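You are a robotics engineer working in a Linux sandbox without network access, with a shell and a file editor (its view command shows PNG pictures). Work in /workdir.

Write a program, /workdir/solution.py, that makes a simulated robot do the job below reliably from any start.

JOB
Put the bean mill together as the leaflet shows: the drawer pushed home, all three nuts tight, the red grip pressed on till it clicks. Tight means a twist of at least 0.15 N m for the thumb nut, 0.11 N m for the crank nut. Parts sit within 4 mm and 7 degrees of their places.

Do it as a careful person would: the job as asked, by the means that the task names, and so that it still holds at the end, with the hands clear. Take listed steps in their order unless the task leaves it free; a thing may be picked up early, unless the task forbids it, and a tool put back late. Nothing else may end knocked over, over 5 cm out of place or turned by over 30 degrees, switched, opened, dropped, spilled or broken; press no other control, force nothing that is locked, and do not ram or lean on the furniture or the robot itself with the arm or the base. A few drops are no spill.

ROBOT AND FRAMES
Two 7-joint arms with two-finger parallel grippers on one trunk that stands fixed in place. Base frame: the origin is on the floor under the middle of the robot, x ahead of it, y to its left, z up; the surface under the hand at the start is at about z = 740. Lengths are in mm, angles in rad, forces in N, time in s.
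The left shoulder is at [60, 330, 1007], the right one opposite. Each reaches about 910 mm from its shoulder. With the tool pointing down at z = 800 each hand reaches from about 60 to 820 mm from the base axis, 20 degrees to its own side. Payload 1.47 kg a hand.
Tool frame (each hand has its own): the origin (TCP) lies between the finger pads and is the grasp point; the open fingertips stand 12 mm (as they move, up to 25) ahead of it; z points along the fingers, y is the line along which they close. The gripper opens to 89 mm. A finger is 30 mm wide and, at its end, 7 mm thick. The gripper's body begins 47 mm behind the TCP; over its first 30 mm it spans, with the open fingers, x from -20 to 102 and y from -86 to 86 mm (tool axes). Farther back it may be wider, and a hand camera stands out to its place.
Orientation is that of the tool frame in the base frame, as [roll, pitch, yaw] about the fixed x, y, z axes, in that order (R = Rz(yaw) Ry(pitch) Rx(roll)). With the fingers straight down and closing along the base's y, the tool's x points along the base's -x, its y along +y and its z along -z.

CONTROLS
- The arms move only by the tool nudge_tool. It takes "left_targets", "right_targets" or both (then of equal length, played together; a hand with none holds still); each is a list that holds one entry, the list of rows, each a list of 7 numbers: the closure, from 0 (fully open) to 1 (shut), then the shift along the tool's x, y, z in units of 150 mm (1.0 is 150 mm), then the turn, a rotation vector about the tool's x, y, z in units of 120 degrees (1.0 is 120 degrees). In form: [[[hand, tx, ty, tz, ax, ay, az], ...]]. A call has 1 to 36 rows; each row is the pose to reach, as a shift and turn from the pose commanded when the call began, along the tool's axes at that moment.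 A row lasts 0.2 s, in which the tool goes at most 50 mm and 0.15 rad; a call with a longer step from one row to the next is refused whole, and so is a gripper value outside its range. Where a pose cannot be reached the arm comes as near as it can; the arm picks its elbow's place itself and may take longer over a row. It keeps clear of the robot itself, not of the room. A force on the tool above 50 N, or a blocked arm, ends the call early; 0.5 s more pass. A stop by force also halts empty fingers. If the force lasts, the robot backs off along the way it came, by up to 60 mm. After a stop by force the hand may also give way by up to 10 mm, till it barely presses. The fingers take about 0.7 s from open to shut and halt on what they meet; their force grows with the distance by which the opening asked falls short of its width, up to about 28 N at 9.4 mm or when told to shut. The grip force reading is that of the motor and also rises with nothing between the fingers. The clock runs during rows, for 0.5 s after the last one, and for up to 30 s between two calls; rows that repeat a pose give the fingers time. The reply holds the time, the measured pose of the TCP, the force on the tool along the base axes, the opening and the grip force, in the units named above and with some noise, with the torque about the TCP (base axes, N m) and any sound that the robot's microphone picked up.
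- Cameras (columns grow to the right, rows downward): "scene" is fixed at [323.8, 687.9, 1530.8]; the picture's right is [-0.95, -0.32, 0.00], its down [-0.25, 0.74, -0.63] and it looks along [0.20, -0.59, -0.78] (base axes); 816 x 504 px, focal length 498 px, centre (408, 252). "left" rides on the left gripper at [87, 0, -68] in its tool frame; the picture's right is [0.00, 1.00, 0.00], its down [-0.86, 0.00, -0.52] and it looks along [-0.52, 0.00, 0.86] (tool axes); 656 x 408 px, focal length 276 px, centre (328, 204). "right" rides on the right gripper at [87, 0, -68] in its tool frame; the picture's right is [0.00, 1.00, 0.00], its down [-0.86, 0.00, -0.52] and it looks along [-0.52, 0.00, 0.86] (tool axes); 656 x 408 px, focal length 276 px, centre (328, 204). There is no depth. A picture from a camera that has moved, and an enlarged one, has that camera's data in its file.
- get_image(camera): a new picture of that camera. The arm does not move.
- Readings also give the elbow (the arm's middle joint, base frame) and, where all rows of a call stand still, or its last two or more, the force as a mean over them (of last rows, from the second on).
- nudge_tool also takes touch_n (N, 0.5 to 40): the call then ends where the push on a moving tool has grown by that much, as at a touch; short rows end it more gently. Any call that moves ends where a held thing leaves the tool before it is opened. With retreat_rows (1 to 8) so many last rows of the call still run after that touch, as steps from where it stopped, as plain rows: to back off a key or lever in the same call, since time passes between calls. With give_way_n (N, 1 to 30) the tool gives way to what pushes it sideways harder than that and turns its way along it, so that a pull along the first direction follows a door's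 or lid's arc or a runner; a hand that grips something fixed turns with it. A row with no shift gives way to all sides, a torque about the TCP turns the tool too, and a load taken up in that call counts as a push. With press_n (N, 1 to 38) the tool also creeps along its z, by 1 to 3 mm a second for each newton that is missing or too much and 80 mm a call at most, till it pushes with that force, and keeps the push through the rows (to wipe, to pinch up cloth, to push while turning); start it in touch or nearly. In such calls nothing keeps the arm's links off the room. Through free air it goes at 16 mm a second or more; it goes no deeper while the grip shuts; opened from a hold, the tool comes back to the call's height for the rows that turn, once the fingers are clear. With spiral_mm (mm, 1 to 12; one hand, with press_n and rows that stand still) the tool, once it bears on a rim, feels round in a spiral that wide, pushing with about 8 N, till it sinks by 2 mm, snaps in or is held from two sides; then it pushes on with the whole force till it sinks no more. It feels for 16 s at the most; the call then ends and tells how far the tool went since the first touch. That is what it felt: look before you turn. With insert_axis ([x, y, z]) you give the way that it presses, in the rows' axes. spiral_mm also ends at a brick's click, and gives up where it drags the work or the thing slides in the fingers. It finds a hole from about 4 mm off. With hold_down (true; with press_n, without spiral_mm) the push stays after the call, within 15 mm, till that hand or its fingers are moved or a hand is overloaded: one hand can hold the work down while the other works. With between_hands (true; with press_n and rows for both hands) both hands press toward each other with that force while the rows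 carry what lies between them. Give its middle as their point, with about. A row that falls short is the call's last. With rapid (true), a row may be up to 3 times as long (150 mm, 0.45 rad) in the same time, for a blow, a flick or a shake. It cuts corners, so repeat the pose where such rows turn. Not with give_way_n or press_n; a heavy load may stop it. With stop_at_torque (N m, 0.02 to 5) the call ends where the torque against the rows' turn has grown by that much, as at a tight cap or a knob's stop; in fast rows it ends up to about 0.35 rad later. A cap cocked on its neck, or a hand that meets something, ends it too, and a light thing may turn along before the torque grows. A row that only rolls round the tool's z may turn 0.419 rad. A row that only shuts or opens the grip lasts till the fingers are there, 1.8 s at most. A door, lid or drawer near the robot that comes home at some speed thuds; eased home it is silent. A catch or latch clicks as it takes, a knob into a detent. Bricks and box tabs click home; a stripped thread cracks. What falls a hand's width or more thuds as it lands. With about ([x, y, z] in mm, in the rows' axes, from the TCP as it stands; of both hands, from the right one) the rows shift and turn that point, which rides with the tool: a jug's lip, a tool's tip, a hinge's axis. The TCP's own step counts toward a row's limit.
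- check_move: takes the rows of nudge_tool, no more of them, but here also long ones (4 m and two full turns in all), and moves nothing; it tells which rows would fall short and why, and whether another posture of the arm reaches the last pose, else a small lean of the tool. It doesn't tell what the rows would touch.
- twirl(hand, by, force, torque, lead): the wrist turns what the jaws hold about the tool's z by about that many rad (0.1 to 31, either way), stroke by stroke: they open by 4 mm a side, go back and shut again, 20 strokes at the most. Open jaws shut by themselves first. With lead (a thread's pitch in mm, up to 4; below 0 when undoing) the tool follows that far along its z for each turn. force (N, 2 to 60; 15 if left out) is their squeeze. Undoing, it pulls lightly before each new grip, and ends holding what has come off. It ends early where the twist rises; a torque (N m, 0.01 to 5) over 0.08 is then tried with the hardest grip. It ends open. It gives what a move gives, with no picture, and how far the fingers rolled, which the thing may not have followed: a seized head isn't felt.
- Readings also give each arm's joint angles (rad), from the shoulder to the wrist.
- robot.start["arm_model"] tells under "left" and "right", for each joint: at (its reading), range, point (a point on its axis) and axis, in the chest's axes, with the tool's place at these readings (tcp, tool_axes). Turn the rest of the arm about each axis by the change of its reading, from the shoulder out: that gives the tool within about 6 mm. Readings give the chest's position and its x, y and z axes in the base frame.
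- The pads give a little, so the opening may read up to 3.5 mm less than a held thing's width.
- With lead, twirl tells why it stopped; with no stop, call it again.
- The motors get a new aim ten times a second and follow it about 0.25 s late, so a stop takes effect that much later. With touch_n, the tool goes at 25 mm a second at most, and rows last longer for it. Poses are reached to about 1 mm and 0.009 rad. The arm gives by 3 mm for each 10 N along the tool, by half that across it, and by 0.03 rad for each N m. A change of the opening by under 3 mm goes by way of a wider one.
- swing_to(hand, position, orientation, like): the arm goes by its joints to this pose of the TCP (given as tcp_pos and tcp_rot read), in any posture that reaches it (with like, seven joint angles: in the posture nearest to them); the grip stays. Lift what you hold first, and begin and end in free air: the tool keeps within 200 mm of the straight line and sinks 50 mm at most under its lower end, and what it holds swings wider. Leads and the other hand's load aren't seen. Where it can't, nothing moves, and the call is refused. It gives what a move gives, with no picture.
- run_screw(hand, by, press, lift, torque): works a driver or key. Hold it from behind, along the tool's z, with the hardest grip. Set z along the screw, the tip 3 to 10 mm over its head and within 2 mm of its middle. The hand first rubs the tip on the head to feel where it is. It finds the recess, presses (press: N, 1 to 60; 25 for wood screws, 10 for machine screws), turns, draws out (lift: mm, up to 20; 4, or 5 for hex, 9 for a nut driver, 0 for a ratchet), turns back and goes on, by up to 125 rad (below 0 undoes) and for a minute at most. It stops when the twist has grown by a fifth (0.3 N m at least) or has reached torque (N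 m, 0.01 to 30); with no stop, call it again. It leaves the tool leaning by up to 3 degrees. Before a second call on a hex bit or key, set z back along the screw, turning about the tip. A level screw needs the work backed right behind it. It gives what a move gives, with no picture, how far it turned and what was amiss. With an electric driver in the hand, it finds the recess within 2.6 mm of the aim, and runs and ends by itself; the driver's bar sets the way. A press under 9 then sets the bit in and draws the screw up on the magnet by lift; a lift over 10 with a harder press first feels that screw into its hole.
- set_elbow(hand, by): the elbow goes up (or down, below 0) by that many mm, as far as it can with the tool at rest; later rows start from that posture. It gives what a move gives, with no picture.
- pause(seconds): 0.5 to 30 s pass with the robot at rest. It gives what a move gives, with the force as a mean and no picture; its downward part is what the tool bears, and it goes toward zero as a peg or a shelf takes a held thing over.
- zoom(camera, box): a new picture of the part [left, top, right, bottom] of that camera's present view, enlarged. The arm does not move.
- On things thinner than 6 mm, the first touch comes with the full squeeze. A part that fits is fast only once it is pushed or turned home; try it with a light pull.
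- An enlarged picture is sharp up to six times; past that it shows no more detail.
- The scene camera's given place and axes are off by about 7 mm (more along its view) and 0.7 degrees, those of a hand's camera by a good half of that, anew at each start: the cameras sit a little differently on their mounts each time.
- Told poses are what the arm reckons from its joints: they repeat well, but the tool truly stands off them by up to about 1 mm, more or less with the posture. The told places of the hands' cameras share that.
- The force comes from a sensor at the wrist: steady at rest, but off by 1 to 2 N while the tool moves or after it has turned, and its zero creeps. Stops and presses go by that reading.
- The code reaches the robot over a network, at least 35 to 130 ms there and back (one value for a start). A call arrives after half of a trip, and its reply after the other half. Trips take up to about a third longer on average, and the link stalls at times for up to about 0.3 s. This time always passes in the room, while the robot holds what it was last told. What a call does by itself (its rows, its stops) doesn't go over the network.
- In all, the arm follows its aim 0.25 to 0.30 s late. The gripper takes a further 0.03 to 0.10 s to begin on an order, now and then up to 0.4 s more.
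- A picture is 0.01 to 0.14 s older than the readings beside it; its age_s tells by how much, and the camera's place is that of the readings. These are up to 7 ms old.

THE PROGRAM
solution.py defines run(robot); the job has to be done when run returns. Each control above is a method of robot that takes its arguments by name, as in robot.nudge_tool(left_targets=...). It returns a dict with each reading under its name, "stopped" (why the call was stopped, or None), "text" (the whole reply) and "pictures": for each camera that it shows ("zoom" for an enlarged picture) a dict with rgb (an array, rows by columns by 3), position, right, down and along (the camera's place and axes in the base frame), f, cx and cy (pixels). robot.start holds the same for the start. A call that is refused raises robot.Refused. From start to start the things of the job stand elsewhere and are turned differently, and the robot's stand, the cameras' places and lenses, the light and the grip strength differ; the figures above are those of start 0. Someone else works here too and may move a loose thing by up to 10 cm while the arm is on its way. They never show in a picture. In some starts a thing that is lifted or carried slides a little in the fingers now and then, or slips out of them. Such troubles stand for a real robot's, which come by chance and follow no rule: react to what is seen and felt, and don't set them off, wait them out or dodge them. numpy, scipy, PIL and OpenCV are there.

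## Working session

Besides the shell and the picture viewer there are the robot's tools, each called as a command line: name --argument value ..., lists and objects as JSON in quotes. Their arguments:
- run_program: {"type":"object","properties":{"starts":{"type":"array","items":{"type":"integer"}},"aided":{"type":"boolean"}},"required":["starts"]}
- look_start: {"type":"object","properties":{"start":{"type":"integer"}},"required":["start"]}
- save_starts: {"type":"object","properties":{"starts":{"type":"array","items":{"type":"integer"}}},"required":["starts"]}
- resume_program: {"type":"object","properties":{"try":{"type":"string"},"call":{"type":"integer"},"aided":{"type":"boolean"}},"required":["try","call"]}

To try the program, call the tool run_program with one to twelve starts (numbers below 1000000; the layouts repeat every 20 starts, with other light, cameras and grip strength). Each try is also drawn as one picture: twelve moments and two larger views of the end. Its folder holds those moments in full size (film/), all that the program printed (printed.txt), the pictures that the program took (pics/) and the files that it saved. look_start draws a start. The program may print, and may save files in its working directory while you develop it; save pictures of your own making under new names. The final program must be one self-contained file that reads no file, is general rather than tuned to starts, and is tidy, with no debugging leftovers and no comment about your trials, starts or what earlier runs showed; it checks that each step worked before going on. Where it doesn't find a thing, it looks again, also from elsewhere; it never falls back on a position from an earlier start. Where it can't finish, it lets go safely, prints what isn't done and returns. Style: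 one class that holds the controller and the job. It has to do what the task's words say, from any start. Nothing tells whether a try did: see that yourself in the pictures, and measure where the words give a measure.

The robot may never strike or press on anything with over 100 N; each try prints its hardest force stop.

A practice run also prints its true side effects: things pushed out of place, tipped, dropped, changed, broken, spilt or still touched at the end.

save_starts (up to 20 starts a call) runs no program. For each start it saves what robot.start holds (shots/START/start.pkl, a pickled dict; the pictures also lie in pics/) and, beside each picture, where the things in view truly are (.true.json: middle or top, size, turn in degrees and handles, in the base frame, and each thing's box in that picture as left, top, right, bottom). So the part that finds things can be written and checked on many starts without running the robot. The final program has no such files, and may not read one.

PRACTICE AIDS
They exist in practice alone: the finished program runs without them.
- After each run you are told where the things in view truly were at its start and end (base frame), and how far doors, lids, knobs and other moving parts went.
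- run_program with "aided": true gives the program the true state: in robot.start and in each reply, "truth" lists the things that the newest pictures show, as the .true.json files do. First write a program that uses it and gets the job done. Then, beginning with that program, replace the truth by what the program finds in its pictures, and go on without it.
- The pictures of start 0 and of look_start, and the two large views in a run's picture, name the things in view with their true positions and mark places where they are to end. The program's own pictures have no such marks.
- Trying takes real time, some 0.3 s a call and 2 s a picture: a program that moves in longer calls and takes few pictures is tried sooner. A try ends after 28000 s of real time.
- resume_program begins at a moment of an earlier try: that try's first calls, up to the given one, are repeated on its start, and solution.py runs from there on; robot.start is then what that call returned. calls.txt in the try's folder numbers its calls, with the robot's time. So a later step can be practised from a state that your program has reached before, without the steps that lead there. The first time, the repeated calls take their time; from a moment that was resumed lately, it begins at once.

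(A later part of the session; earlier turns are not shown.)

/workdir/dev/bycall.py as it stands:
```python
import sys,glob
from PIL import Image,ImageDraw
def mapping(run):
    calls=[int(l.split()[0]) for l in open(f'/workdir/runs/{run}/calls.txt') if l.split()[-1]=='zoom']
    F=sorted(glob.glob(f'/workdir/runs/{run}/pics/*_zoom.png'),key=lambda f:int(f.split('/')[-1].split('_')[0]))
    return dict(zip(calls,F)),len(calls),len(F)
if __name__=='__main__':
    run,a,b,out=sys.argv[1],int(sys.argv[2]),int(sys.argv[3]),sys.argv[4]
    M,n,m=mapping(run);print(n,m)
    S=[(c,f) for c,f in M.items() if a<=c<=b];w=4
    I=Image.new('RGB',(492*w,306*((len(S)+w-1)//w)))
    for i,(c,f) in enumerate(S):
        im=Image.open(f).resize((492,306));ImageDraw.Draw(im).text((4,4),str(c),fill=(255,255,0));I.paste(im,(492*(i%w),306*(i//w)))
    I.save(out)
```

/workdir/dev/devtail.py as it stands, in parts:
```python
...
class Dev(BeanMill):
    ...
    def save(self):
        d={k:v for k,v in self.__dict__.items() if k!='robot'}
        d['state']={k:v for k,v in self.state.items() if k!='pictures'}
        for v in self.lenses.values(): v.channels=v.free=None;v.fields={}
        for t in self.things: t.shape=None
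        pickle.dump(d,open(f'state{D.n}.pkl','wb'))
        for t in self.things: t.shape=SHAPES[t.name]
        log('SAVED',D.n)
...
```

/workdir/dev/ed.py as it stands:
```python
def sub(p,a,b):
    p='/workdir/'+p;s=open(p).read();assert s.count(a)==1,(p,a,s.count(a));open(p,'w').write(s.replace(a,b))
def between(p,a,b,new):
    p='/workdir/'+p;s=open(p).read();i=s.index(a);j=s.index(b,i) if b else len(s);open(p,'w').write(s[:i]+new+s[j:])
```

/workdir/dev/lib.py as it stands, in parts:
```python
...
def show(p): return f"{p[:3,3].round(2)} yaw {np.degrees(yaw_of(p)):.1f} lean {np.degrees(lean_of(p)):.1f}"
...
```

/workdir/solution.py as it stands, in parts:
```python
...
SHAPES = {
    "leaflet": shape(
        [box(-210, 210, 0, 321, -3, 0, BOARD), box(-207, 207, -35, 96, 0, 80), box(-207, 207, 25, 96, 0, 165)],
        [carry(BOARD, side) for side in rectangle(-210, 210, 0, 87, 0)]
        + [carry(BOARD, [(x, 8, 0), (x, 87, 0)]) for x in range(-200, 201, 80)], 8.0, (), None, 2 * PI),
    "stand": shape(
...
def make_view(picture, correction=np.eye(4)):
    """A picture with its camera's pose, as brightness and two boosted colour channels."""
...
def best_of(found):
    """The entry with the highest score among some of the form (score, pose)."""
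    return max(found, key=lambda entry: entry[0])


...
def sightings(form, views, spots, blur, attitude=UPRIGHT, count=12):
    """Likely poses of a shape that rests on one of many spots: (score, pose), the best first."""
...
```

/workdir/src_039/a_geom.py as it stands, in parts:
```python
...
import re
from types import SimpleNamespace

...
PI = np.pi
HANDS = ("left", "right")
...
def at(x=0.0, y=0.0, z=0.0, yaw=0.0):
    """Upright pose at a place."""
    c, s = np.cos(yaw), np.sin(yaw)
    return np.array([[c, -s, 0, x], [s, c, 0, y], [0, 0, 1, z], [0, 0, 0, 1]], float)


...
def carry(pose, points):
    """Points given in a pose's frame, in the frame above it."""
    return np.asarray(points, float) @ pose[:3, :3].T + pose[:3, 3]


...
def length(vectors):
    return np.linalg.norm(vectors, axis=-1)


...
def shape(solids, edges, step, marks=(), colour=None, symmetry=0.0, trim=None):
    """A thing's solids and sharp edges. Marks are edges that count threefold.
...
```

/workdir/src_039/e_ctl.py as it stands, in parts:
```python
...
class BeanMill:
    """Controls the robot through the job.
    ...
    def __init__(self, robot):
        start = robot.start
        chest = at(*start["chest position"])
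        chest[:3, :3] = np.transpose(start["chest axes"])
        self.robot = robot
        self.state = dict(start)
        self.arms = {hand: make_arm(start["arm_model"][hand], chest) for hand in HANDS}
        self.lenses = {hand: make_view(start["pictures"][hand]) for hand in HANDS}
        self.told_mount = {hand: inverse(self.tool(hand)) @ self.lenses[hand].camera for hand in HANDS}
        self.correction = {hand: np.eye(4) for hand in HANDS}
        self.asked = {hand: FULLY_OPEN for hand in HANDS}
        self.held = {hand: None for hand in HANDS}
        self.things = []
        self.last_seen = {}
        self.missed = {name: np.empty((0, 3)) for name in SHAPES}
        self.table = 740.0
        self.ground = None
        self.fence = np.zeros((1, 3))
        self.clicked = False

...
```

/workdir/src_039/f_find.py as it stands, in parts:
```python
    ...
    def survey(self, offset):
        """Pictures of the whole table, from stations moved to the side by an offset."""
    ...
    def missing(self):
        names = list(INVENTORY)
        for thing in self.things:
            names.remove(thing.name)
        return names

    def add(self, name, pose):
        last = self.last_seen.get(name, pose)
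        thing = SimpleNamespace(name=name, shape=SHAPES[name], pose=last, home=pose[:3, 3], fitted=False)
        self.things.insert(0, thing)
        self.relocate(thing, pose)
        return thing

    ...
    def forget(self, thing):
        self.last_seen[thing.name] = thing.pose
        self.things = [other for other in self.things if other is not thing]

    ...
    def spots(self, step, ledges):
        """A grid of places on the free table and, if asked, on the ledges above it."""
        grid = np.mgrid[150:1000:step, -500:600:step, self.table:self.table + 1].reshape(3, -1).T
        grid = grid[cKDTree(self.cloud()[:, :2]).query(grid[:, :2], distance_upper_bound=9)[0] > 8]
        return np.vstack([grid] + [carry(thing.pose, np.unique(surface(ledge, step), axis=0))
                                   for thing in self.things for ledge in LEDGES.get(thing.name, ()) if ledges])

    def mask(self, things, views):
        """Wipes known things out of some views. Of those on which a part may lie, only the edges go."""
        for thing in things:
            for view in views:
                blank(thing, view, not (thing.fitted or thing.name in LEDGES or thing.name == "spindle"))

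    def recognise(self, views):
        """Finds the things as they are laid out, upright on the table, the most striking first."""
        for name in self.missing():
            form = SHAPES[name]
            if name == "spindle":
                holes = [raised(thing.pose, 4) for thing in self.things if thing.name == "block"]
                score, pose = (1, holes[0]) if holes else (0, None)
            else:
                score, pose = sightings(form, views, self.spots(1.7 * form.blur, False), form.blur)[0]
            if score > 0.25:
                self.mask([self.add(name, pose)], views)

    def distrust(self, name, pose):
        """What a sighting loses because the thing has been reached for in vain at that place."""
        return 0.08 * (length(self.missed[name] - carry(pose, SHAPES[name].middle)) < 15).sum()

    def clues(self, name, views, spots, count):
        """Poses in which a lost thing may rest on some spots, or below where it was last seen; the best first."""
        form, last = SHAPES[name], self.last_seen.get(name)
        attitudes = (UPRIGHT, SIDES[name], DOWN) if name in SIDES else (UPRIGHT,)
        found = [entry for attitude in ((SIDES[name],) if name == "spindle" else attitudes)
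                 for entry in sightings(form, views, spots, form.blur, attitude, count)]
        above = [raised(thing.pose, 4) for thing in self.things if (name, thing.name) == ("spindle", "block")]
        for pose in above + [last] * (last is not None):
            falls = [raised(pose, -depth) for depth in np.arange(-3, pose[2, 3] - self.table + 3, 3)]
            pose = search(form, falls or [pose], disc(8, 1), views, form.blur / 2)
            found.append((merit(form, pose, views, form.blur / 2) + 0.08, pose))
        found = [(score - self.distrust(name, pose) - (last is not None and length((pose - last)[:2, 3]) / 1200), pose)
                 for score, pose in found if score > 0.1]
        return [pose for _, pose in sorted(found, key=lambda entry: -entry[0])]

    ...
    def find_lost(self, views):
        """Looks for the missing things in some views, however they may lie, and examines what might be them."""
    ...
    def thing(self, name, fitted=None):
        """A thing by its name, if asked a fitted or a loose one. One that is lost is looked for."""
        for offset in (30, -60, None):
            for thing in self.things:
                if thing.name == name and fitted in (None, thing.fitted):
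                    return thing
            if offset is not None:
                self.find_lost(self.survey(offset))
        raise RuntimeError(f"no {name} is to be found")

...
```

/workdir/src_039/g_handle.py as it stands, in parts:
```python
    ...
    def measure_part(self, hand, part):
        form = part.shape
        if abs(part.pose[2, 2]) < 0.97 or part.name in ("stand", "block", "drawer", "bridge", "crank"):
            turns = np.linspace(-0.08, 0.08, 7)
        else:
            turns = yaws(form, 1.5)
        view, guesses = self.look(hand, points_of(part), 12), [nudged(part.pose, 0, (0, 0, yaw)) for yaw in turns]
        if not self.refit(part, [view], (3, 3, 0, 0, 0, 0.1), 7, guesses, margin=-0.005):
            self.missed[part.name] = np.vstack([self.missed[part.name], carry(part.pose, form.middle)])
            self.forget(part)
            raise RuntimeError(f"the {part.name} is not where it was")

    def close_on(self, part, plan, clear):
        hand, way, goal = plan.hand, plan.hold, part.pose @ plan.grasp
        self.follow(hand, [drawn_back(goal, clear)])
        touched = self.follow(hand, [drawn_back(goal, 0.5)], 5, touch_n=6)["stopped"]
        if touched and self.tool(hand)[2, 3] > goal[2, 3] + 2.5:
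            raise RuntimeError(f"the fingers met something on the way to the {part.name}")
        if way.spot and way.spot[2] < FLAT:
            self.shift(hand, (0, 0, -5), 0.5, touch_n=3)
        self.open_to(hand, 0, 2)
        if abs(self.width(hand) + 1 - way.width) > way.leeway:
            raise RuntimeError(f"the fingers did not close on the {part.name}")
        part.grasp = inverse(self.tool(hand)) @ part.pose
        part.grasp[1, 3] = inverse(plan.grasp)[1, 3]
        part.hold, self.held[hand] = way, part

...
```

run_program --starts '[165,166,167,168,169,170,171,172,173,174]'

```text
start 165: the program ran to its end; ended at 1362 s after 427 calls; force stops 0; side effects: none; picture: runs/045_start165/film.png
truly, at the start (base frame, mm): mill stand middle [494.0, -56.0, 823.0], turned -92.0 degrees; meal drawer middle [377.0, 201.0, 756.0], turned 102.0 degrees; bearing bush middle [630.0, 76.0, 750.0], turned 166.0 degrees; mill spindle middle [633.0, -206.0, 817.0], turned -93.0 degrees; cone burr middle [356.0, 86.0, 754.0], turned 22.0 degrees; ring burr middle [564.0, 93.0, 753.0], turned -161.0 degrees; feed auger middle [357.0, -60.0, 756.0], turned 56.0 degrees; bean hopper middle [600.0, 248.0, 769.0], turned -51.0 degrees; bearing bridge middle [376.0, -185.0, 755.0], turned -97.0 degrees; mill crank middle [513.0, -311.0, 752.0], turned -145.0 degrees; thumb nut middle [398.0, -390.0, 747.0], turned -65.0 degrees; thumb nut middle [510.0, -230.0, 747.0], turned -125.0 degrees; crank nut middle [495.0, -177.0, 748.0], turned -89.0 degrees; crank grip middle [467.0, -383.0, 757.0], turned 174.0 degrees; mill leaflet middle [777.0, -50.0, 873.0], turned -90.0 degrees; spindle block middle [632.0, -230.0, 752.0], turned -93.0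 degrees
truly, at the end (base frame, mm): mill stand middle [493.0, -56.0, 823.0], turned -92.0 degrees; meal drawer middle [488.0, -55.0, 771.0], turned -92.0 degrees; bearing bush middle [504.0, -56.0, 800.0], turned 159.0 degrees; mill spindle middle [504.0, -57.0, 865.0], turned -2.0 degrees; cone burr middle [504.0, -56.0, 825.0], turned 92.0 degrees; ring burr middle [503.0, -56.0, 815.0], turned 89.0 degrees; feed auger middle [504.0, -57.0, 855.0], turned -178.0 degrees; bean hopper middle [504.0, -57.0, 851.0], turned 2.0 degrees; bearing bridge middle [503.0, -57.0, 895.0], turned -93.0 degrees; mill crank middle [503.0, -94.0, 924.0], turned -91.0 degrees; thumb nut middle [506.0, 12.0, 898.0], turned 38.0 degrees; thumb nut middle [501.0, -124.0, 897.0], turned 159.0 degrees; crank nut middle [504.0, -58.0, 933.0], turned 148.0 degrees; crank grip middle [503.0, -133.0, 934.0], turned -173.0 degrees; chilli dish middle [353.0, 390.0, 750.0], turned 90.0 degrees; sauce pot lid middle [353.0, 464.0, 745.0], turned 90.0 degrees
Trouble: the auger is not where it was.
The bean mill is assembled.

start 166: the program ran to its end; ended at 1296 s after 439 calls; force stops 0; side effects: none; picture: runs/045_start166/film.png
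truly, at the start (base frame, mm): mill stand middle [594.0, 73.0, 823.0], turned 95.0 degrees; meal drawer middle [495.0, 388.0, 756.0], turned -73.0 degrees; bearing bush middle [485.0, 33.0, 750.0], turned -110.0 degrees; mill spindle middle [624.0, -97.0, 817.0], turned -82.0 degrees; cone burr middle [481.0, 194.0, 754.0], turned -21.0 degrees; ring burr middle [468.0, 102.0, 753.0], turned 97.0 degrees; feed auger middle [394.0, 41.0, 756.0], turned -175.0 degrees; bean hopper middle [760.0, 316.0, 769.0], turned 137.0 degrees; bearing bridge middle [413.0, -89.0, 755.0], turned 81.0 degrees; mill crank middle [421.0, -240.0, 752.0], turned -147.0 degrees; thumb nut middle [567.0, -311.0, 747.0], turned 174.0 degrees; thumb nut middle [403.0, -340.0, 747.0], turned -153.0 degrees; crank nut middle [477.0, -110.0, 748.0], turned -60.0 degrees; crank grip middle [508.0, -291.0, 757.0], turned -153.0 degrees; spindle block middle [627.0, -121.0, 752.0], turned -82.0 degrees; mill leaflet middle [797.0, 3.0, 873.0], turned -92.0 degrees
truly, at the end (base frame, mm): mill stand middle [567.0, 80.0, 823.0], turned 96.0 degrees; meal drawer middle [572.0, 80.0, 771.0], turned 96.0 degrees; bearing bush middle [557.0, 78.0, 800.0], turned -175.0 degrees; mill spindle middle [557.0, 79.0, 865.0], turned 97.0 degrees; cone burr middle [557.0, 78.0, 825.0], turned -169.0 degrees; ring burr middle [557.0, 80.0, 815.0], turned 96.0 degrees; feed auger middle [557.0, 79.0, 855.0], turned 11.0 degrees; bean hopper middle [556.0, 80.0, 851.0], turned 114.0 degrees; bearing bridge middle [556.0, 79.0, 895.0], turned 96.0 degrees; mill crank middle [552.0, 116.0, 924.0], turned 97.0 degrees; thumb nut middle [550.0, 147.0, 897.0], turned 159.0 degrees; crank nut middle [557.0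, 79.0, 932.0], turned 149.0 degrees; crank grip middle [547.0, 154.0, 935.0], turned -115.0 degrees; chilli dish middle [403.0, 490.0, 750.0], turned 90.0 degrees; sauce pot lid middle [403.0, 564.0, 745.0], turned 90.0 degrees; sauce pot lid middle [403.0, 640.0, 745.0], turned 90.0 degrees
The bean mill is assembled.

start 167: the program ran to its end; ended at 1170 s after 418 calls; force stops 0; side effects: none; picture: runs/045_start167/film.png
truly, at the start (base frame, mm): mill stand middle [403.0, 50.0, 823.0], turned -90.0 degrees; meal drawer middle [261.0, 315.0, 756.0], turned 57.0 degrees; bearing bush middle [509.0, 147.0, 750.0], turned 140.0 degrees; mill spindle middle [464.0, -127.0, 817.0], turned -70.0 degrees; cone burr middle [345.0, 212.0, 754.0], turned 58.0 degrees; ring burr middle [380.0, 334.0, 753.0], turned -135.0 degrees; feed auger middle [281.0, 171.0, 756.0], turned -79.0 degrees; bean hopper middle [496.0, 236.0, 769.0], turned -105.0 degrees; bearing bridge middle [252.0, 16.0, 755.0], turned -39.0 degrees; mill crank middle [316.0, -246.0, 752.0], turned 61.0 degrees; thumb nut middle [527.0, 18.0, 747.0], turned 168.0 degrees; thumb nut middle [432.0, -313.0, 747.0], turned -178.0 degrees; crank nut middle [300.0, -138.0, 748.0], turned -73.0 degrees; crank grip middle [250.0, -202.0, 757.0], turned -71.0 degrees; spindle block middle [473.0, -149.0, 752.0], turned -70.0 degrees; mill leaflet middle [668.0, 31.0, 873.0], turned -90.0 degrees
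truly, at the end (base frame, mm): mill stand middle [403.0, 50.0, 823.0], turned -90.0 degrees; meal drawer middle [397.0, 50.0, 771.0], turned -90.0 degrees; bearing bush middle [412.0, 49.0, 800.0], turned -161.0 degrees; mill spindle middle [412.0, 49.0, 864.0], turned 7.0 degrees; cone burr middle [412.0, 49.0, 825.0], turned 10.0 degrees; ring burr middle [413.0, 50.0, 815.0], turned 89.0 degrees; feed auger middle [412.0, 49.0, 855.0], turned -87.0 degrees; bean hopper middle [412.0, 49.0, 851.0], turned 157.0 degrees; bearing bridge middle [413.0, 49.0, 895.0], turned -91.0 degrees; mill crank middle [316.0, -246.0, 752.0], turned 61.0 degrees; thumb nut middle [412.0, -18.0, 897.0], turned 73.0 degrees; thumb nut middle [413.0, 118.0, 898.0], turned -62.0 degrees; crank nut middle [300.0, -138.0, 748.0], turned -73.0 degrees; crank grip middle [250.0, -202.0, 757.0], turned -71.0 degrees; chilli dish middle [253.0, 490.0, 750.0], turned 90.0 degrees; parcel tin middle [324.0, 580.0, 758.0], turned -90.0 degrees
Trouble: the fingers did not close on the crank.
Trouble: the fingers did not close on the crank.
Trouble: the fingers did not close on the crank.
Trouble: the fingers did not close on the crank.
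Trouble: the fingers did not close on the crank.
Trouble: the fingers did not close on the crank.
Not done: put on the crank; put on the crank nut; tighten the crank nut; press on the grip

start 168: the program ran to its end; ended at 1597 s after 535 calls; force stops 0; side effects: none; picture: runs/045_start168/film.png
truly, at the start (base frame, mm): mill stand middle [413.0, 16.0, 823.0], turned 81.0 degrees; meal drawer middle [368.0, 166.0, 756.0], turned 99.0 degrees; bearing bush middle [285.0, -15.0, 750.0], turned -152.0 degrees; mill spindle middle [557.0, -74.0, 817.0], turned -97.0 degrees; cone burr middle [413.0, 304.0, 754.0], turned -146.0 degrees; ring burr middle [485.0, 331.0, 753.0], turned -6.0 degrees; feed auger middle [496.0, 226.0, 756.0], turned 39.0 degrees; bean hopper middle [598.0, 345.0, 769.0], turned 107.0 degrees; bearing bridge middle [355.0, -173.0, 755.0], turned 173.0 degrees; mill crank middle [697.0, -216.0, 752.0], turned -26.0 degrees; thumb nut middle [431.0, -262.0, 747.0], turned -125.0 degrees; thumb nut middle [333.0, -322.0, 747.0], turned -85.0 degrees; crank nut middle [281.0, -97.0, 748.0], turned -123.0 degrees; crank grip middle [554.0, 17.0, 757.0], turned -77.0 degrees; spindle block middle [554.0, -97.0, 752.0], turned -97.0 degrees; mill leaflet middle [727.0, 50.0, 873.0], turned -90.0 degrees
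truly, at the end (base frame, mm): mill stand middle [409.0, 20.0, 823.0], turned 81.0 degrees; meal drawer middle [414.0, 18.0, 771.0], turned 81.0 degrees; mill spindle middle [398.0, 22.0, 865.0], turned -9.0 degrees; cone burr middle [398.0, 21.0, 825.0], turned -95.0 degrees; ring burr middle [399.0, 22.0, 815.0], turned -98.0 degrees; feed auger middle [398.0, 22.0, 855.0], turned 85.0 degrees; bean hopper middle [399.0, 21.0, 851.0], turned 2.0 degrees; bearing bridge middle [398.0, 22.0, 895.0], turned -99.0 degrees; mill crank middle [404.0, 59.0, 923.0], turned 81.0 degrees; thumb nut middle [410.0, 89.0, 897.0], turned 176.0 degrees; crank grip middle [410.0, 98.0, 934.0], turned -41.0 degrees; parcel tin middle [418.0, 580.0, 758.0], turned -91.0 degrees; tin cover middle [538.0, 580.0, 747.0], turned -88.0 degrees
Trouble: the drawer slipped out of the fingers.
Trouble: the drawer is not where it was.
Trouble: the auger slipped out of the fingers.
The bean mill is assembled.

start 169: the program ran to its end; ended at 1517 s after 618 calls; force stops 0; side effects: none; picture: runs/045_start169/film.png
truly, at the start (base frame, mm): mill stand middle [424.0, 91.0, 823.0], turned 87.0 degrees; meal drawer middle [284.0, -79.0, 756.0], turned 72.0 degrees; bearing bush middle [355.0, -236.0, 750.0], turned 17.0 degrees; mill spindle middle [433.0, -58.0, 817.0], turned -89.0 degrees; cone burr middle [243.0, 300.0, 754.0], turned -170.0 degrees; ring burr middle [436.0, 270.0, 753.0], turned 85.0 degrees; feed auger middle [560.0, 375.0, 756.0], turned 67.0 degrees; bean hopper middle [257.0, 401.0, 769.0], turned -93.0 degrees; bearing bridge middle [307.0, 114.0, 755.0], turned -105.0 degrees; mill crank middle [463.0, -220.0, 752.0], turned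 135.0 degrees; thumb nut middle [382.0, -183.0, 747.0], turned -8.0 degrees; thumb nut middle [225.0, 31.0, 747.0], turned -174.0 degrees; crank nut middle [274.0, -275.0, 748.0], turned 23.0 degrees; crank grip middle [304.0, -186.0, 757.0], turned 0.0 degrees; spindle block middle [433.0, -82.0, 752.0], turned -89.0 degrees; mill leaflet middle [678.0, 84.0, 873.0], turned -89.0 degrees
truly, at the end (base frame, mm): mill stand middle [424.0, 91.0, 823.0], turned 87.0 degrees; meal drawer middle [429.0, 91.0, 771.0], turned 87.0 degrees; bearing bush middle [413.0, 92.0, 800.0], turned 101.0 degrees; mill spindle middle [413.0, 92.0, 864.0], turned -92.0 degrees; cone burr middle [413.0, 92.0, 825.0], turned -5.0 degrees; ring burr middle [414.0, 92.0, 815.0], turned 87.0 degrees; feed auger middle [575.0, 311.0, 759.0], turned 163.0 degrees; bean hopper middle [257.0, 401.0, 769.0], turned -93.0 degrees; bearing bridge middle [307.0, 114.0, 755.0], turned -105.0 degrees; mill crank middle [463.0, -220.0, 752.0], turned 135.0 degrees; thumb nut middle [382.0, -183.0, 747.0], turned -8.0 degrees; thumb nut middle [225.0, 31.0, 747.0], turned -174.0 degrees; crank nut middle [274.0, -275.0, 748.0], turned 23.0 degrees; crank grip middle [304.0, -186.0, 757.0], turned 0.0 degrees; chilli dish middle [253.0, 540.0, 750.0], turned 90.0 degrees; parcel tin middle [368.0, 630.0, 758.0], turned -91.0 degrees
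Trouble: the bush slipped out of the fingers.
Trouble: the auger slipped out of the fingers.
Trouble: no auger is to be found.
Trouble: the auger is not where it was.
Trouble: the auger is not where it was.
Trouble: the auger is not where it was.
Trouble: no auger is to be found.
Not done: put on the auger; put on the hopper; put on the bridge; put on the first thumb nut; put on the second thumb nut; run the first thumb nut down; tighten the second thumb nut; tighten the first thumb nut; put on the crank; put on the crank nut; tighten the crank nut; press on the grip

start 170: the program ran to its end; ended at 1269 s after 421 calls; force stops 0; side effects: none; picture: runs/045_start170/film.png
truly, at the start (base frame, mm): mill stand middle [505.0, 105.0, 823.0], turned -90.0 degrees; meal drawer middle [372.0, 259.0, 756.0], turned -27.0 degrees; bearing bush middle [437.0, -14.0, 750.0], turned 118.0 degrees; mill spindle middle [500.0, -106.0, 817.0], turned -99.0 degrees; cone burr middle [639.0, 186.0, 754.0], turned 178.0 degrees; ring burr middle [392.0, 432.0, 753.0], turned -12.0 degrees; feed auger middle [505.0, 299.0, 756.0], turned -123.0 degrees; bean hopper middle [567.0, 432.0, 769.0], turned -75.0 degrees; bearing bridge middle [352.0, -73.0, 755.0], turned -95.0 degrees; mill crank middle [357.0, 57.0, 752.0], turned 180.0 degrees; thumb nut middle [599.0, -29.0, 747.0], turned -49.0 degrees; thumb nut middle [598.0, -224.0, 747.0], turned -159.0 degrees; crank nut middle [401.0, -113.0, 748.0], turned 30.0 degrees; crank grip middle [607.0, 33.0, 757.0], turned 142.0 degrees; spindle block middle [496.0, -130.0, 752.0], turned -99.0 degrees; chilli dish middle [353.0, 540.0, 750.0], turned 90.0 degrees
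truly, at the end (base frame, mm): mill stand middle [505.0, 104.0, 823.0], turned -90.0 degrees; meal drawer middle [499.0, 105.0, 771.0], turned -90.0 degrees; bearing bush middle [515.0, 104.0, 801.0], turned -161.0 degrees; mill spindle middle [515.0, 104.0, 865.0], turned -180.0 degrees; cone burr middle [515.0, 104.0, 825.0], turned 94.0 degrees; ring burr middle [515.0, 104.0, 815.0], turned -90.0 degrees; feed auger middle [515.0, 104.0, 855.0], turned 93.0 degrees; bean hopper middle [516.0, 103.0, 851.0], turned 3.0 degrees; bearing bridge middle [515.0, 104.0, 895.0], turned -91.0 degrees; mill crank middle [515.0, 67.0, 924.0], turned -90.0 degrees; thumb nut middle [516.0, 172.0, 898.0], turned 40.0 degrees; thumb nut middle [515.0, 36.0, 897.0], turned 122.0 degrees; crank nut middle [515.0, 103.0, 932.0], turned -23.0 degrees; crank grip middle [516.0, 27.0, 935.0], turned 127.0 degrees; chilli dish middle [353.0, 540.0, 750.0], turned 90.0 degrees; sauce pot lid middle [353.0, 614.0, 745.0], turned 90.0 degrees
The bean mill is assembled.

start 171: the program ran to its end; ended at 1351 s after 431 calls; force stops 0; side effects: none; picture: runs/045_start171/film.png
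truly, at the start (base frame, mm): mill stand middle [567.0, 46.0, 823.0], turned -89.0 degrees; meal drawer middle [419.0, 354.0, 756.0], turned -55.0 degrees; bearing bush middle [556.0, -85.0, 750.0], turned -47.0 degrees; mill spindle middle [651.0, -151.0, 817.0], turned -101.0 degrees; cone burr middle [535.0, 379.0, 754.0], turned 66.0 degrees; ring burr middle [514.0, 238.0, 753.0], turned 41.0 degrees; feed auger middle [676.0, 170.0, 756.0], turned 124.0 degrees; bean hopper middle [702.0, 370.0, 769.0], turned 89.0 degrees; bearing bridge middle [427.0, 94.0, 755.0], turned -101.0 degrees; mill crank middle [541.0, -277.0, 752.0], turned -74.0 degrees; thumb nut middle [446.0, -293.0, 747.0], turned 49.0 degrees; thumb nut middle [375.0, -48.0, 747.0], turned 86.0 degrees; crank nut middle [436.0, -69.0, 748.0], turned -75.0 degrees; crank grip middle [469.0, -145.0, 757.0], turned 89.0 degrees; spindle block middle [646.0, -175.0, 752.0], turned -101.0 degrees; mill leaflet middle [827.0, 50.0, 873.0], turned -90.0 degrees
truly, at the end (base frame, mm): mill stand middle [566.0, 46.0, 823.0], turned -89.0 degrees; meal drawer middle [561.0, 46.0, 771.0], turned -89.0 degrees; bearing bush middle [577.0, 46.0, 800.0], turned -116.0 degrees; mill spindle middle [577.0, 46.0, 865.0], turned -90.0 degrees; cone burr middle [577.0, 46.0, 825.0], turned 3.0 degrees; ring burr middle [577.0, 46.0, 815.0], turned 91.0 degrees; feed auger middle [577.0, 46.0, 855.0], turned 2.0 degrees; bean hopper middle [578.0, 47.0, 851.0], turned 67.0 degrees; bearing bridge middle [577.0, 45.0, 895.0], turned -89.0 degrees; mill crank middle [578.0, 8.0, 923.0], turned -89.0 degrees; thumb nut middle [575.0, 114.0, 898.0], turned 147.0 degrees; crank nut middle [577.0, 44.0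, 933.0], turned -99.0 degrees; crank grip middle [579.0, -31.0, 934.0], turned 104.0 degrees; chilli dish middle [403.0, 490.0, 750.0], turned 90.0 degrees; parcel tin middle [518.0, 580.0, 758.0], turned -91.0 degrees
The bean mill is assembled.

start 172: the program ran to its end; ended at 2072 s after 734 calls; force stops 0; side effects: mill grip on the floor; picture: runs/045_start172/film.png
truly, at the start (base frame, mm): mill stand middle [449.0, 53.0, 823.0], turned -83.0 degrees; meal drawer middle [392.0, 282.0, 756.0], turned -167.0 degrees; bearing bush middle [313.0, -30.0, 750.0], turned 151.0 degrees; mill spindle middle [536.0, -122.0, 817.0], turned -86.0 degrees; cone burr middle [537.0, 291.0, 754.0], turned 146.0 degrees; ring burr middle [582.0, 59.0, 753.0], turned -89.0 degrees; feed auger middle [370.0, 382.0, 756.0], turned -46.0 degrees; bean hopper middle [637.0, 389.0, 769.0], turned 103.0 degrees; bearing bridge middle [350.0, -265.0, 755.0], turned -59.0 degrees; mill crank middle [391.0, -116.0, 752.0], turned 6.0 degrees; thumb nut middle [543.0, -256.0, 747.0], turned 10.0 degrees; thumb nut middle [462.0, -261.0, 747.0], turned -62.0 degrees; crank nut middle [637.0, -214.0, 748.0], turned 46.0 degrees; crank grip middle [261.0, -77.0, 757.0], turned 96.0 degrees; spindle block middle [537.0, -146.0, 752.0], turned -86.0 degrees; mill leaflet middle [727.0, 50.0, 873.0], turned -90.0 degrees
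truly, at the end (base frame, mm): mill stand middle [449.0, 53.0, 823.0], turned -82.0 degrees; meal drawer middle [443.0, 52.0, 771.0], turned -82.0 degrees; mill spindle middle [459.0, 54.0, 864.0], turned -173.0 degrees; cone burr middle [459.0, 54.0, 825.0], turned 12.0 degrees; ring burr middle [459.0, 55.0, 815.0], turned -82.0 degrees; feed auger middle [459.0, 54.0, 855.0], turned -168.0 degrees; bean hopper middle [460.0, 54.0, 851.0], turned 5.0 degrees; bearing bridge middle [458.0, 54.0, 895.0], turned 98.0 degrees; mill crank middle [464.0, 18.0, 924.0], turned -82.0 degrees; thumb nut middle [468.0, -13.0, 897.0], turned -47.0 degrees; thumb nut middle [450.0, 122.0, 898.0], turned 49.0 degrees; crank nut middle [459.0, 54.0, 932.0], turned -72.0 degrees; chilli dish middle [303.0, 490.0, 750.0], turned 90.0 degrees; sauce pot lid middle [303.0, 564.0, 745.0], turned 90.0 degrees; parcel tin middle [418.0, 580.0, 758.0], turned -91.0 degrees; sauce pot lid middle [303.0, 640.0, 745.0], turned 90.0 degrees
Trouble: the drawer slipped out of the fingers.
Trouble: the ring burr is not where it was.
Trouble: the grip slipped out of the fingers.
Trouble: no grip is to be found.
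Trouble: no grip is to be found.
Trouble: no hand can take the grip to its place.
Trouble: no hand can take the grip to its place.
Trouble: no hand can take the grip to its place.
Not done: press on the grip

start 173: the program ran to its end; ended at 1539 s after 506 calls; force stops 0; side effects: none; picture: runs/045_start173/film.png
truly, at the start (base frame, mm): mill stand middle [523.0, -5.0, 823.0], turned -88.0 degrees; meal drawer middle [366.0, 70.0, 756.0], turned 132.0 degrees; bearing bush middle [644.0, -124.0, 750.0], turned 34.0 degrees; mill spindle middle [569.0, -155.0, 817.0], turned -84.0 degrees; cone burr middle [345.0, -226.0, 754.0], turned -139.0 degrees; ring burr middle [496.0, 202.0, 753.0], turned -133.0 degrees; feed auger middle [408.0, 215.0, 756.0], turned -168.0 degrees; bean hopper middle [639.0, 248.0, 769.0], turned -73.0 degrees; bearing bridge middle [475.0, -373.0, 755.0], turned 22.0 degrees; mill crank middle [324.0, -75.0, 752.0], turned 101.0 degrees; thumb nut middle [451.0, -191.0, 747.0], turned -2.0 degrees; thumb nut middle [705.0, -303.0, 747.0], turned 57.0 degrees; crank nut middle [417.0, -47.0, 748.0], turned -63.0 degrees; crank grip middle [632.0, -50.0, 757.0], turned -123.0 degrees; spindle block middle [572.0, -179.0, 752.0], turned -84.0 degrees; chilli dish middle [353.0, 390.0, 750.0], turned 90.0 degrees
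truly, at the end (base frame, mm): mill stand middle [523.0, -5.0, 823.0], turned -88.0 degrees; meal drawer middle [517.0, -5.0, 771.0], turned -88.0 degrees; bearing bush middle [533.0, -4.0, 800.0], turned 109.0 degrees; mill spindle middle [533.0, -4.0, 865.0], turned -88.0 degrees; cone burr middle [533.0, -4.0, 825.0], turned -174.0 degrees; ring burr middle [532.0, -4.0, 815.0], turned 91.0 degrees; feed auger middle [533.0, -4.0, 855.0], turned 96.0 degrees; bean hopper middle [532.0, -5.0, 851.0], turned -85.0 degrees; bearing bridge middle [533.0, -4.0, 895.0], turned 92.0 degrees; mill crank middle [535.0, -42.0, 923.0], turned -88.0 degrees; thumb nut middle [535.0, -72.0, 897.0], turned -63.0 degrees; thumb nut middle [530.0, 64.0, 898.0], turned 157.0 degrees; crank nut middle [533.0, -5.0, 933.0], turned -94.0 degrees; crank grip middle [537.0, -81.0, 934.0], turned -60.0 degrees; chilli dish middle [353.0, 390.0, 750.0], turned 90.0 degrees; sauce pot lid middle [353.0, 464.0, 745.0], turned 90.0 degrees
Trouble: the spindle is not seen in its place.
Trouble: the thumb nut is not where it was.
The bean mill is assembled.

start 174: the program ran to its end; ended at 1679 s after 572 calls; force stops 0; side effects: none; picture: runs/045_start174/film.png
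truly, at the start (base frame, mm): mill stand middle [391.0, 24.0, 823.0], turned -94.0 degrees; meal drawer middle [268.0, 214.0, 756.0], turned 140.0 degrees; bearing bush middle [494.0, -97.0, 750.0], turned -173.0 degrees; mill spindle middle [503.0, -198.0, 817.0], turned -107.0 degrees; cone burr middle [355.0, 353.0, 754.0], turned -93.0 degrees; ring burr middle [452.0, 246.0, 753.0], turned -88.0 degrees; feed auger middle [524.0, 43.0, 756.0], turned 124.0 degrees; bean hopper middle [634.0, 330.0, 769.0], turned 146.0 degrees; bearing bridge middle [263.0, 18.0, 755.0], turned -97.0 degrees; mill crank middle [379.0, -170.0, 752.0], turned 92.0 degrees; thumb nut middle [395.0, -272.0, 747.0], turned 16.0 degrees; thumb nut middle [241.0, -323.0, 747.0], turned -55.0 degrees; crank nut middle [213.0, -169.0, 748.0], turned -36.0 degrees; crank grip middle [237.0, -108.0, 757.0], turned 78.0 degrees; spindle block middle [496.0, -221.0, 752.0], turned -107.0 degrees; mill leaflet middle [677.0, 0.0, 873.0], turned -90.0 degrees
truly, at the end (base frame, mm): mill stand middle [390.0, 24.0, 823.0], turned -94.0 degrees; meal drawer middle [385.0, 24.0, 771.0], turned -94.0 degrees; bearing bush middle [400.0, 24.0, 800.0], turned -139.0 degrees; mill spindle middle [401.0, 23.0, 865.0], turned -89.0 degrees; cone burr middle [401.0, 24.0, 825.0], turned -175.0 degrees; ring burr middle [400.0, 23.0, 815.0], turned -93.0 degrees; feed auger middle [401.0, 23.0, 855.0], turned 93.0 degrees; bean hopper middle [399.0, 23.0, 851.0], turned -137.0 degrees; bearing bridge middle [401.0, 24.0, 895.0], turned -94.0 degrees; mill crank middle [402.0, -14.0, 923.0], turned -88.0 degrees; thumb nut middle [396.0, -45.0, 897.0], turned -37.0 degrees; thumb nut middle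 [405.0, 91.0, 898.0], turned 180.0 degrees; crank nut middle [401.0, 23.0, 933.0], turned 93.0 degrees; crank grip middle [404.0, -53.0, 934.0], turned 111.0 degrees; parcel tin middle [368.0, 530.0, 758.0], turned -91.0 degrees; chilli dish middle [253.0, 440.0, 750.0], turned 90.0 degrees
Trouble: the drawer does not go into its slot.
The bean mill is assembled.
```

```bash
cd /workdir/dev; cat > x65.py <<'E'
import json,numpy as np
from bycall import mapping
from PIL import Image,ImageDraw
I=Image.new('RGB',(5*394,3*245));i=0
for run,n in (('045_start167',3),('045_start169',0)):
    M,_,_=mapping(run);P={c:json.load(open(f[:-4]+'.json')) for c,f in M.items()};K=sorted(M)
    low=[c for c in K if P[c]['position'][2]<960]
    C=[low[-6],low[-5],low[-1]] if n else [k for c in low[-3:] for k in (K[K.index(c)-3:K.index(c)+1])]
    for c in C:
        print(run,c,np.round(P[c]['position']),np.round(P[c]['along'],2),np.round(P[c]['right'],2),round(P[c]['f']))
        im=Image.open(M[c]).resize((394,245));ImageDraw.Draw(im).text((4,4),f'{run[-3:]} {c}',fill=(255,255,0));I.paste(im,(394*(i%5),245*(i//5)));i+=1
    if n: print(''.join(l for l in open(f'/workdir/runs/{run}/calls.txt') if low[-6]<=int(l.split()[0])<=low[-6]+8))
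I.save('/tmp/a.png')
E
python3 x65.py; grep -h -A5 "fit crank in measure_part" ../runs/036_*/log.txt | grep -E "touch_n=3|open_to" | cut -c1-110 | paste - - | sed 's/  */ /g'
```

```text
045_start167 347 [415. 688. 880.] [-0.06 -0.72 -0.69] [ 1.   -0.01 -0.07] 794
045_start167 360 [409. 699. 878.] [-0.05 -0.72 -0.69] [ 1.   -0.01 -0.06] 784
045_start167 412 [379. 699. 876.] [-0.05 -0.72 -0.69] [ 1.   -0.   -0.07] 782
347 1038.0 s zoom
348 1038.9 s nudge_tool
349 1040.7 s nudge_tool
350 1041.9 s nudge_tool
351 1043.1 s nudge_tool
352 1044.3 s nudge_tool
353 1049.4 s nudge_tool
354 1049.5 s zoom
355 1051.8 s nudge_tool

045_start169 343 [ 638. -434. 1189.] [ 0.03 -0.   -1.  ] [ 0. -1.  0.] 1656
045_start169 345 [ 638. -324. 1188.] [ 0.03 -0.   -1.  ] [ 0. -1.  0.] 1656
045_start169 347 [ 639. -214. 1189.] [ 0.03  0.   -1.  ] [ 0. -1. -0.] 1657
045_start169 349 [ 700. -400.  945.] [ 0.3  -0.04 -0.95] [-0.13 -0.99 -0.  ] 1263
045_start169 433 [ 638. -440. 1189.] [ 0.04 -0.   -1.  ] [-0. -1.  0.] 1657
045_start169 435 [ 639. -330. 1189.] [ 0.04 -0.   -1.  ] [-0. -1.  0.] 1656
045_start169 437 [ 639. -219. 1189.] [ 0.04  0.   -1.  ] [ 0. -1. -0.] 1657
045_start169 439 [ 691. -450.  950.] [ 0.29 -0.   -0.96] [-0.01 -1.    0.  ] 1222
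045_start169 466 [ 639. -439. 1188.] [ 0.03 -0.   -1.  ] [-0. -1.  0.] 1657
045_start169 468 [ 638. -330. 1189.] [ 0.03  0.   -1.  ] [ 0.01 -1.   -0.  ] 1656
045_start169 470 [ 639. -220. 1189.] [ 0.03  0.   -1.  ] [-0. -1. -0.] 1657
045_start169 474 [ 578. -492.  850.] [ 0.88 -0.   -0.47] [ 0.  1. -0.] 903
 #310 t983 close_on r [680.2 -63.3 763.9] w27.9 F[-0.1 -0.3 0.6] touch_n=3 stopped in row 11 (right hand): T	 #311 t984 open_to r [680.2 -63.2 764.3] w14.7 F[0.1 0.3 0.9] 
 #349 t1169 close_on r [ 513.2 -186.9 765.2] w28.1 F[0. 0. 0.3] touch_n=3 stopped in row 6 (right hand): T	 #350 t1171 open_to r [ 513.4 -186.7 765.4] w14.8 F[0.4 0.4 0.5] 
 #434 t1212 close_on r [ 402.7 -197.8 765.1] w28.0 F[0. 0.3 0. ] touch_n=3 stopped in row 8 (right hand): T	 #435 t1214 open_to r [ 402.8 -197.9 765.4] w14.7 F[ 0.3 -0.2 0.4] 
 #295 t913 close_on r [ 312.4 -137.5 765.1] w28.1 F[-0.2 0. 1. ] touch_n=3 stopped in row 7 (right hand):	 #296 t914 open_to r [ 312.5 -137.3 765.4] w14.8 F[-1.4 0.4 4. ] 
 #456 t1272 close_on r [ 518.9 -306.8 764.9] w27.8 F[0. 0. 0.] touch_n=3 stopped in row 6 (right hand): TOUC	 #457 t1273 open_to r [ 518.8 -306.7 765.1] w14.8 F[-0.3 0.4 0.6] 
 #320 t935 close_on r [ 427.2 -235.2 765. ] w28.5 F[0.2 0.2 1. ] touch_n=3 stopped in row 6 (right hand): TO	 #321 t936 open_to r [ 427.2 -235.3 765.2] w14.7 F[-0.1 0.2 0.1] 
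 #299 t929 close_on l [ 313.1 -251.8 765. ] w27.5 F[ 0. -0.2 0.4] touch_n=3 stopped in row 10 (left hand):	 #300 t930 open_to l [ 313. -251.8 765.2] w14.7 F[-0.5 0. 0.4] 
 #325 t994 open_to r [ 730.8 -233.9 775.1] w8.0 F[-0.3 -0.1 0.4] 	 #342 t1025 close_on r [ 425.8 -142.2 765.3] w28.0 F[-0.2 0.2 0.3] touch_n=3 stopped in row 8 (right hand)
 #343 t1026 open_to r [ 425.8 -142.2 765.5] w14.8 F[-0.2 -0.3 0.4] 	 #309 t971 close_on r [ 468.8 -223.4 765.3] w27.7 F[-0.1 0. 0.1] touch_n=3 stopped in row 6 (right hand):
 #310 t972 open_to r [ 468.9 -223.5 765.5] w14.8 F[ 0.1 -0.1 0.4] 	 #297 t902 close_on r [364.9 57.5 765.1] w27.8 F[ 0. -0.1 0.4] touch_n=3 stopped in row 6 (right hand): TO
 #298 t904 open_to r [364.9 57.6 765.3] w14.8 F[-0.1 0.4 0.4] 	 #321 t984 close_on l [361.5 52.2 765.2] w27.8 F[ 0.1 -0.1 0.2] touch_n=3 stopped in row 8 (left hand): TOU
 #322 t985 open_to l [361.5 52.3 765.4] w14.8 F[0. 0.3 0.4] 	 #419 t1225 close_on r [ 539.1 -269.5 767.3] w28.5 F[-0.1 0. 0.7] touch_n=3 stopped in row 4 (right hand)
 #420 t1226 open_to r [ 539.2 -269.5 767.6] w14.7 F[0.2 0.2 0.9] 	 #299 t953 close_on r [ 383.8 -116.6 765.4] w28.3 F[0.1 0. 0.7] touch_n=3 stopped in row 5 (right hand): TO
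 #300 t954 open_to r [ 383.9 -116.6 765.7] w14.8 F[ 0.3 -0.5 0.9] 	
```

View /tmp/a.png

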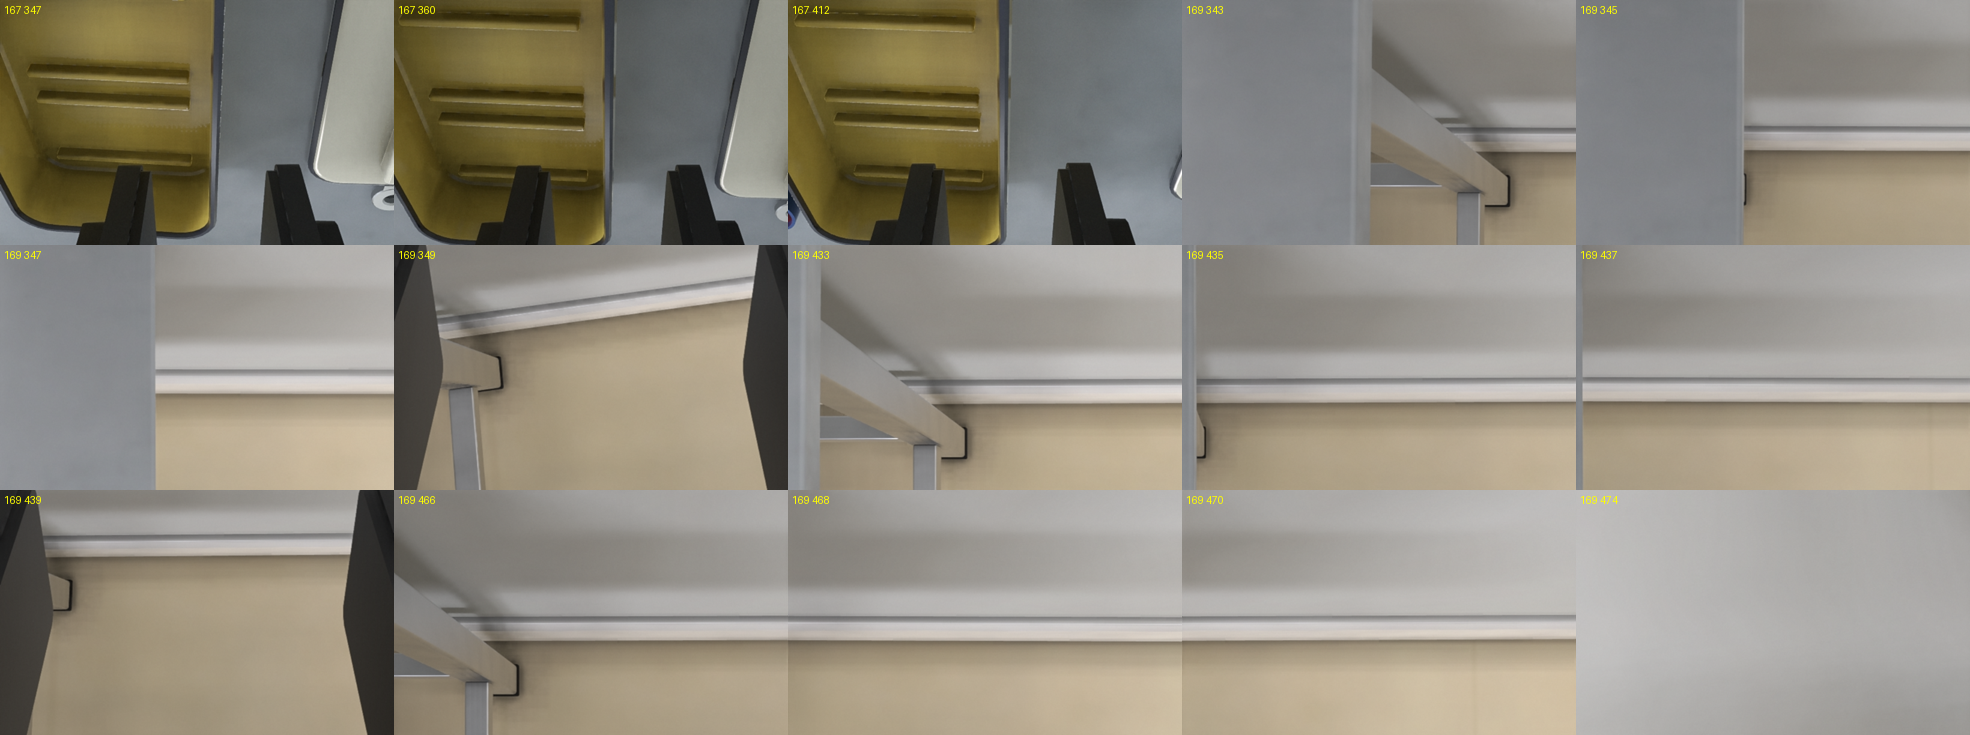

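```bash
cd /workdir/dev; cp -r ../src ../src_045; python3 - <<'E'
from ed import sub,between
between('src/f_find.py','    def distrust','    def clues','''    def distrust(self, name, pose):
        """What a sighting loses because it is far from the stand, or has been reached for in vain."""
        middle = carry(pose, SHAPES[name].middle)
        away = sum(length(thing.pose[:2, 3] - middle[:2]) for thing in self.things if thing.name == "stand")
        return np.clip((away - 400) / 700, 0, 0.18) + 0.08 * (length(self.missed[name] - middle) < 15).sum()

    def note_miss(self, part):
        self.missed[part.name] = np.vstack([self.missed[part.name], carry(part.pose, part.shape.middle)])

''')
sub('src/f_find.py','''                score, pose = sightings(form, views, self.spots(1.7 * form.blur, False), form.blur)[0]
''','''                found = sightings(form, views, self.spots(1.7 * form.blur, False), form.blur)
                score, pose = best_of([(score - self.distrust(name, pose), pose) for score, pose in found])
''')
sub('src/g_handle.py','''            self.missed[part.name] = np.vstack([self.missed[part.name], carry(part.pose, form.middle)])
''','''            self.note_miss(part)
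''')
sub('src/g_handle.py','''way.leeway:
            raise''','''way.leeway:
            self.note_miss(part)
            if len(self.missed[part.name]) > 1:
                self.forget(part)
            raise''')
sub('src/f_find.py','for offset in (30, -60, None):','for searched in (False, True):')
sub('src/f_find.py','''            if offset is not None:
                self.find_lost(self.survey(offset))''','''            if not searched:
                self.find_lost(self.survey(next(self.offsets)))''')
sub('src/e_ctl.py','''        self.table = 740.0
''','''        self.offsets = cycle((30, -60))
        self.table = 740.0
''')
sub('src/a_geom.py','from types import','from itertools import cycle\nfrom types import')
E
cd ..; ./build.sh; awk 'length>120' solution.py; cd dev; cat > x66.py <<'E'
exec(open('lib.py').read())
from bycall import mapping
run=sys.argv[1];M,_,_=mapping(run);K=sorted(M)
def raw(c):
    f=M[c];p=json.load(open(f[:-4]+'.json'));p['rgb']=cv2.imread(f)[...,::-1];return p
m=BeanMill(SimpleNamespace(start=pickle.load(open('/workdir/shots/147/start.pkl','rb'))))
vs=[make_view(raw(c)) for c in K[4:22]]
for i,v in enumerate(vs): v.hand=HANDS[i>=12]
print(K[:30])
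if run.endswith('167'):
    old=pickle.load(open('/workdir/runs/040_start147/state475.pkl','rb'))['things']
    m.mask([m.add('stand',at(413,50,740,-PI/2)),m.add('leaflet',old[-1].pose)],vs)
    f=SHAPES['crank']
    for s,p in sightings(f,vs,m.spots(1.7*f.blur,False),f.blur)[:7]: print(round(s,2),round(s-m.distrust('crank',p),2),show(p),flush=True)
else:
    m.recognise(vs);print(m.missing(),[(t.name,t.pose[:2,3].round().tolist()) for t in m.things]);m.note_miss(m.things[0]);print(next(m.offsets))
E
export OMP_NUM_THREADS=1; (timeout 70 python3 x66.py 045_start167 > /tmp/o1.txt 2>&1 & timeout 70 python3 x66.py 045_start174 > /tmp/o2.txt 2>&1; wait); cat /tmp/o1.txt /tmp/o2.txt
```

```text
2087 solution.py
[8, 9, 12, 13, 15, 16, 18, 19, 21, 22, 24, 25, 28, 29, 31, 32, 35, 36, 39, 40, 42, 43, 46, 47, 49, 50, 52, 53, 55, 56]
0 0.0 [0. 0. 0.] yaw 0.0 lean 0.0
[8, 9, 12, 13, 15, 16, 18, 19, 21, 22, 24, 25, 29, 30, 32, 33, 36, 37, 40, 41, 43, 44, 47, 53, 61, 68, 69, 72, 81, 86]
[] [('crank nut', [208.0, -162.0]), ('crank', [377.0, -204.0]), ('thumb nut', [236.0, -317.0]), ('thumb nut', [391.0, -269.0]), ('bush', [489.0, -89.0]), ('grip', [233.0, -105.0]), ('auger', [521.0, 46.0]), ('cone burr', [352.0, 360.0]), ('ring burr', [449.0, 251.0]), ('drawer', [258.0, 210.0]), ('bridge', [260.0, 21.0]), ('spindle', [498.0, -191.0]), ('block', [498.0, -191.0]), ('hopper', [631.0, 333.0]), ('stand', [398.0, 26.0]), ('leaflet', [674.0, 1.0])]
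30
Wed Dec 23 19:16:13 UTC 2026
```

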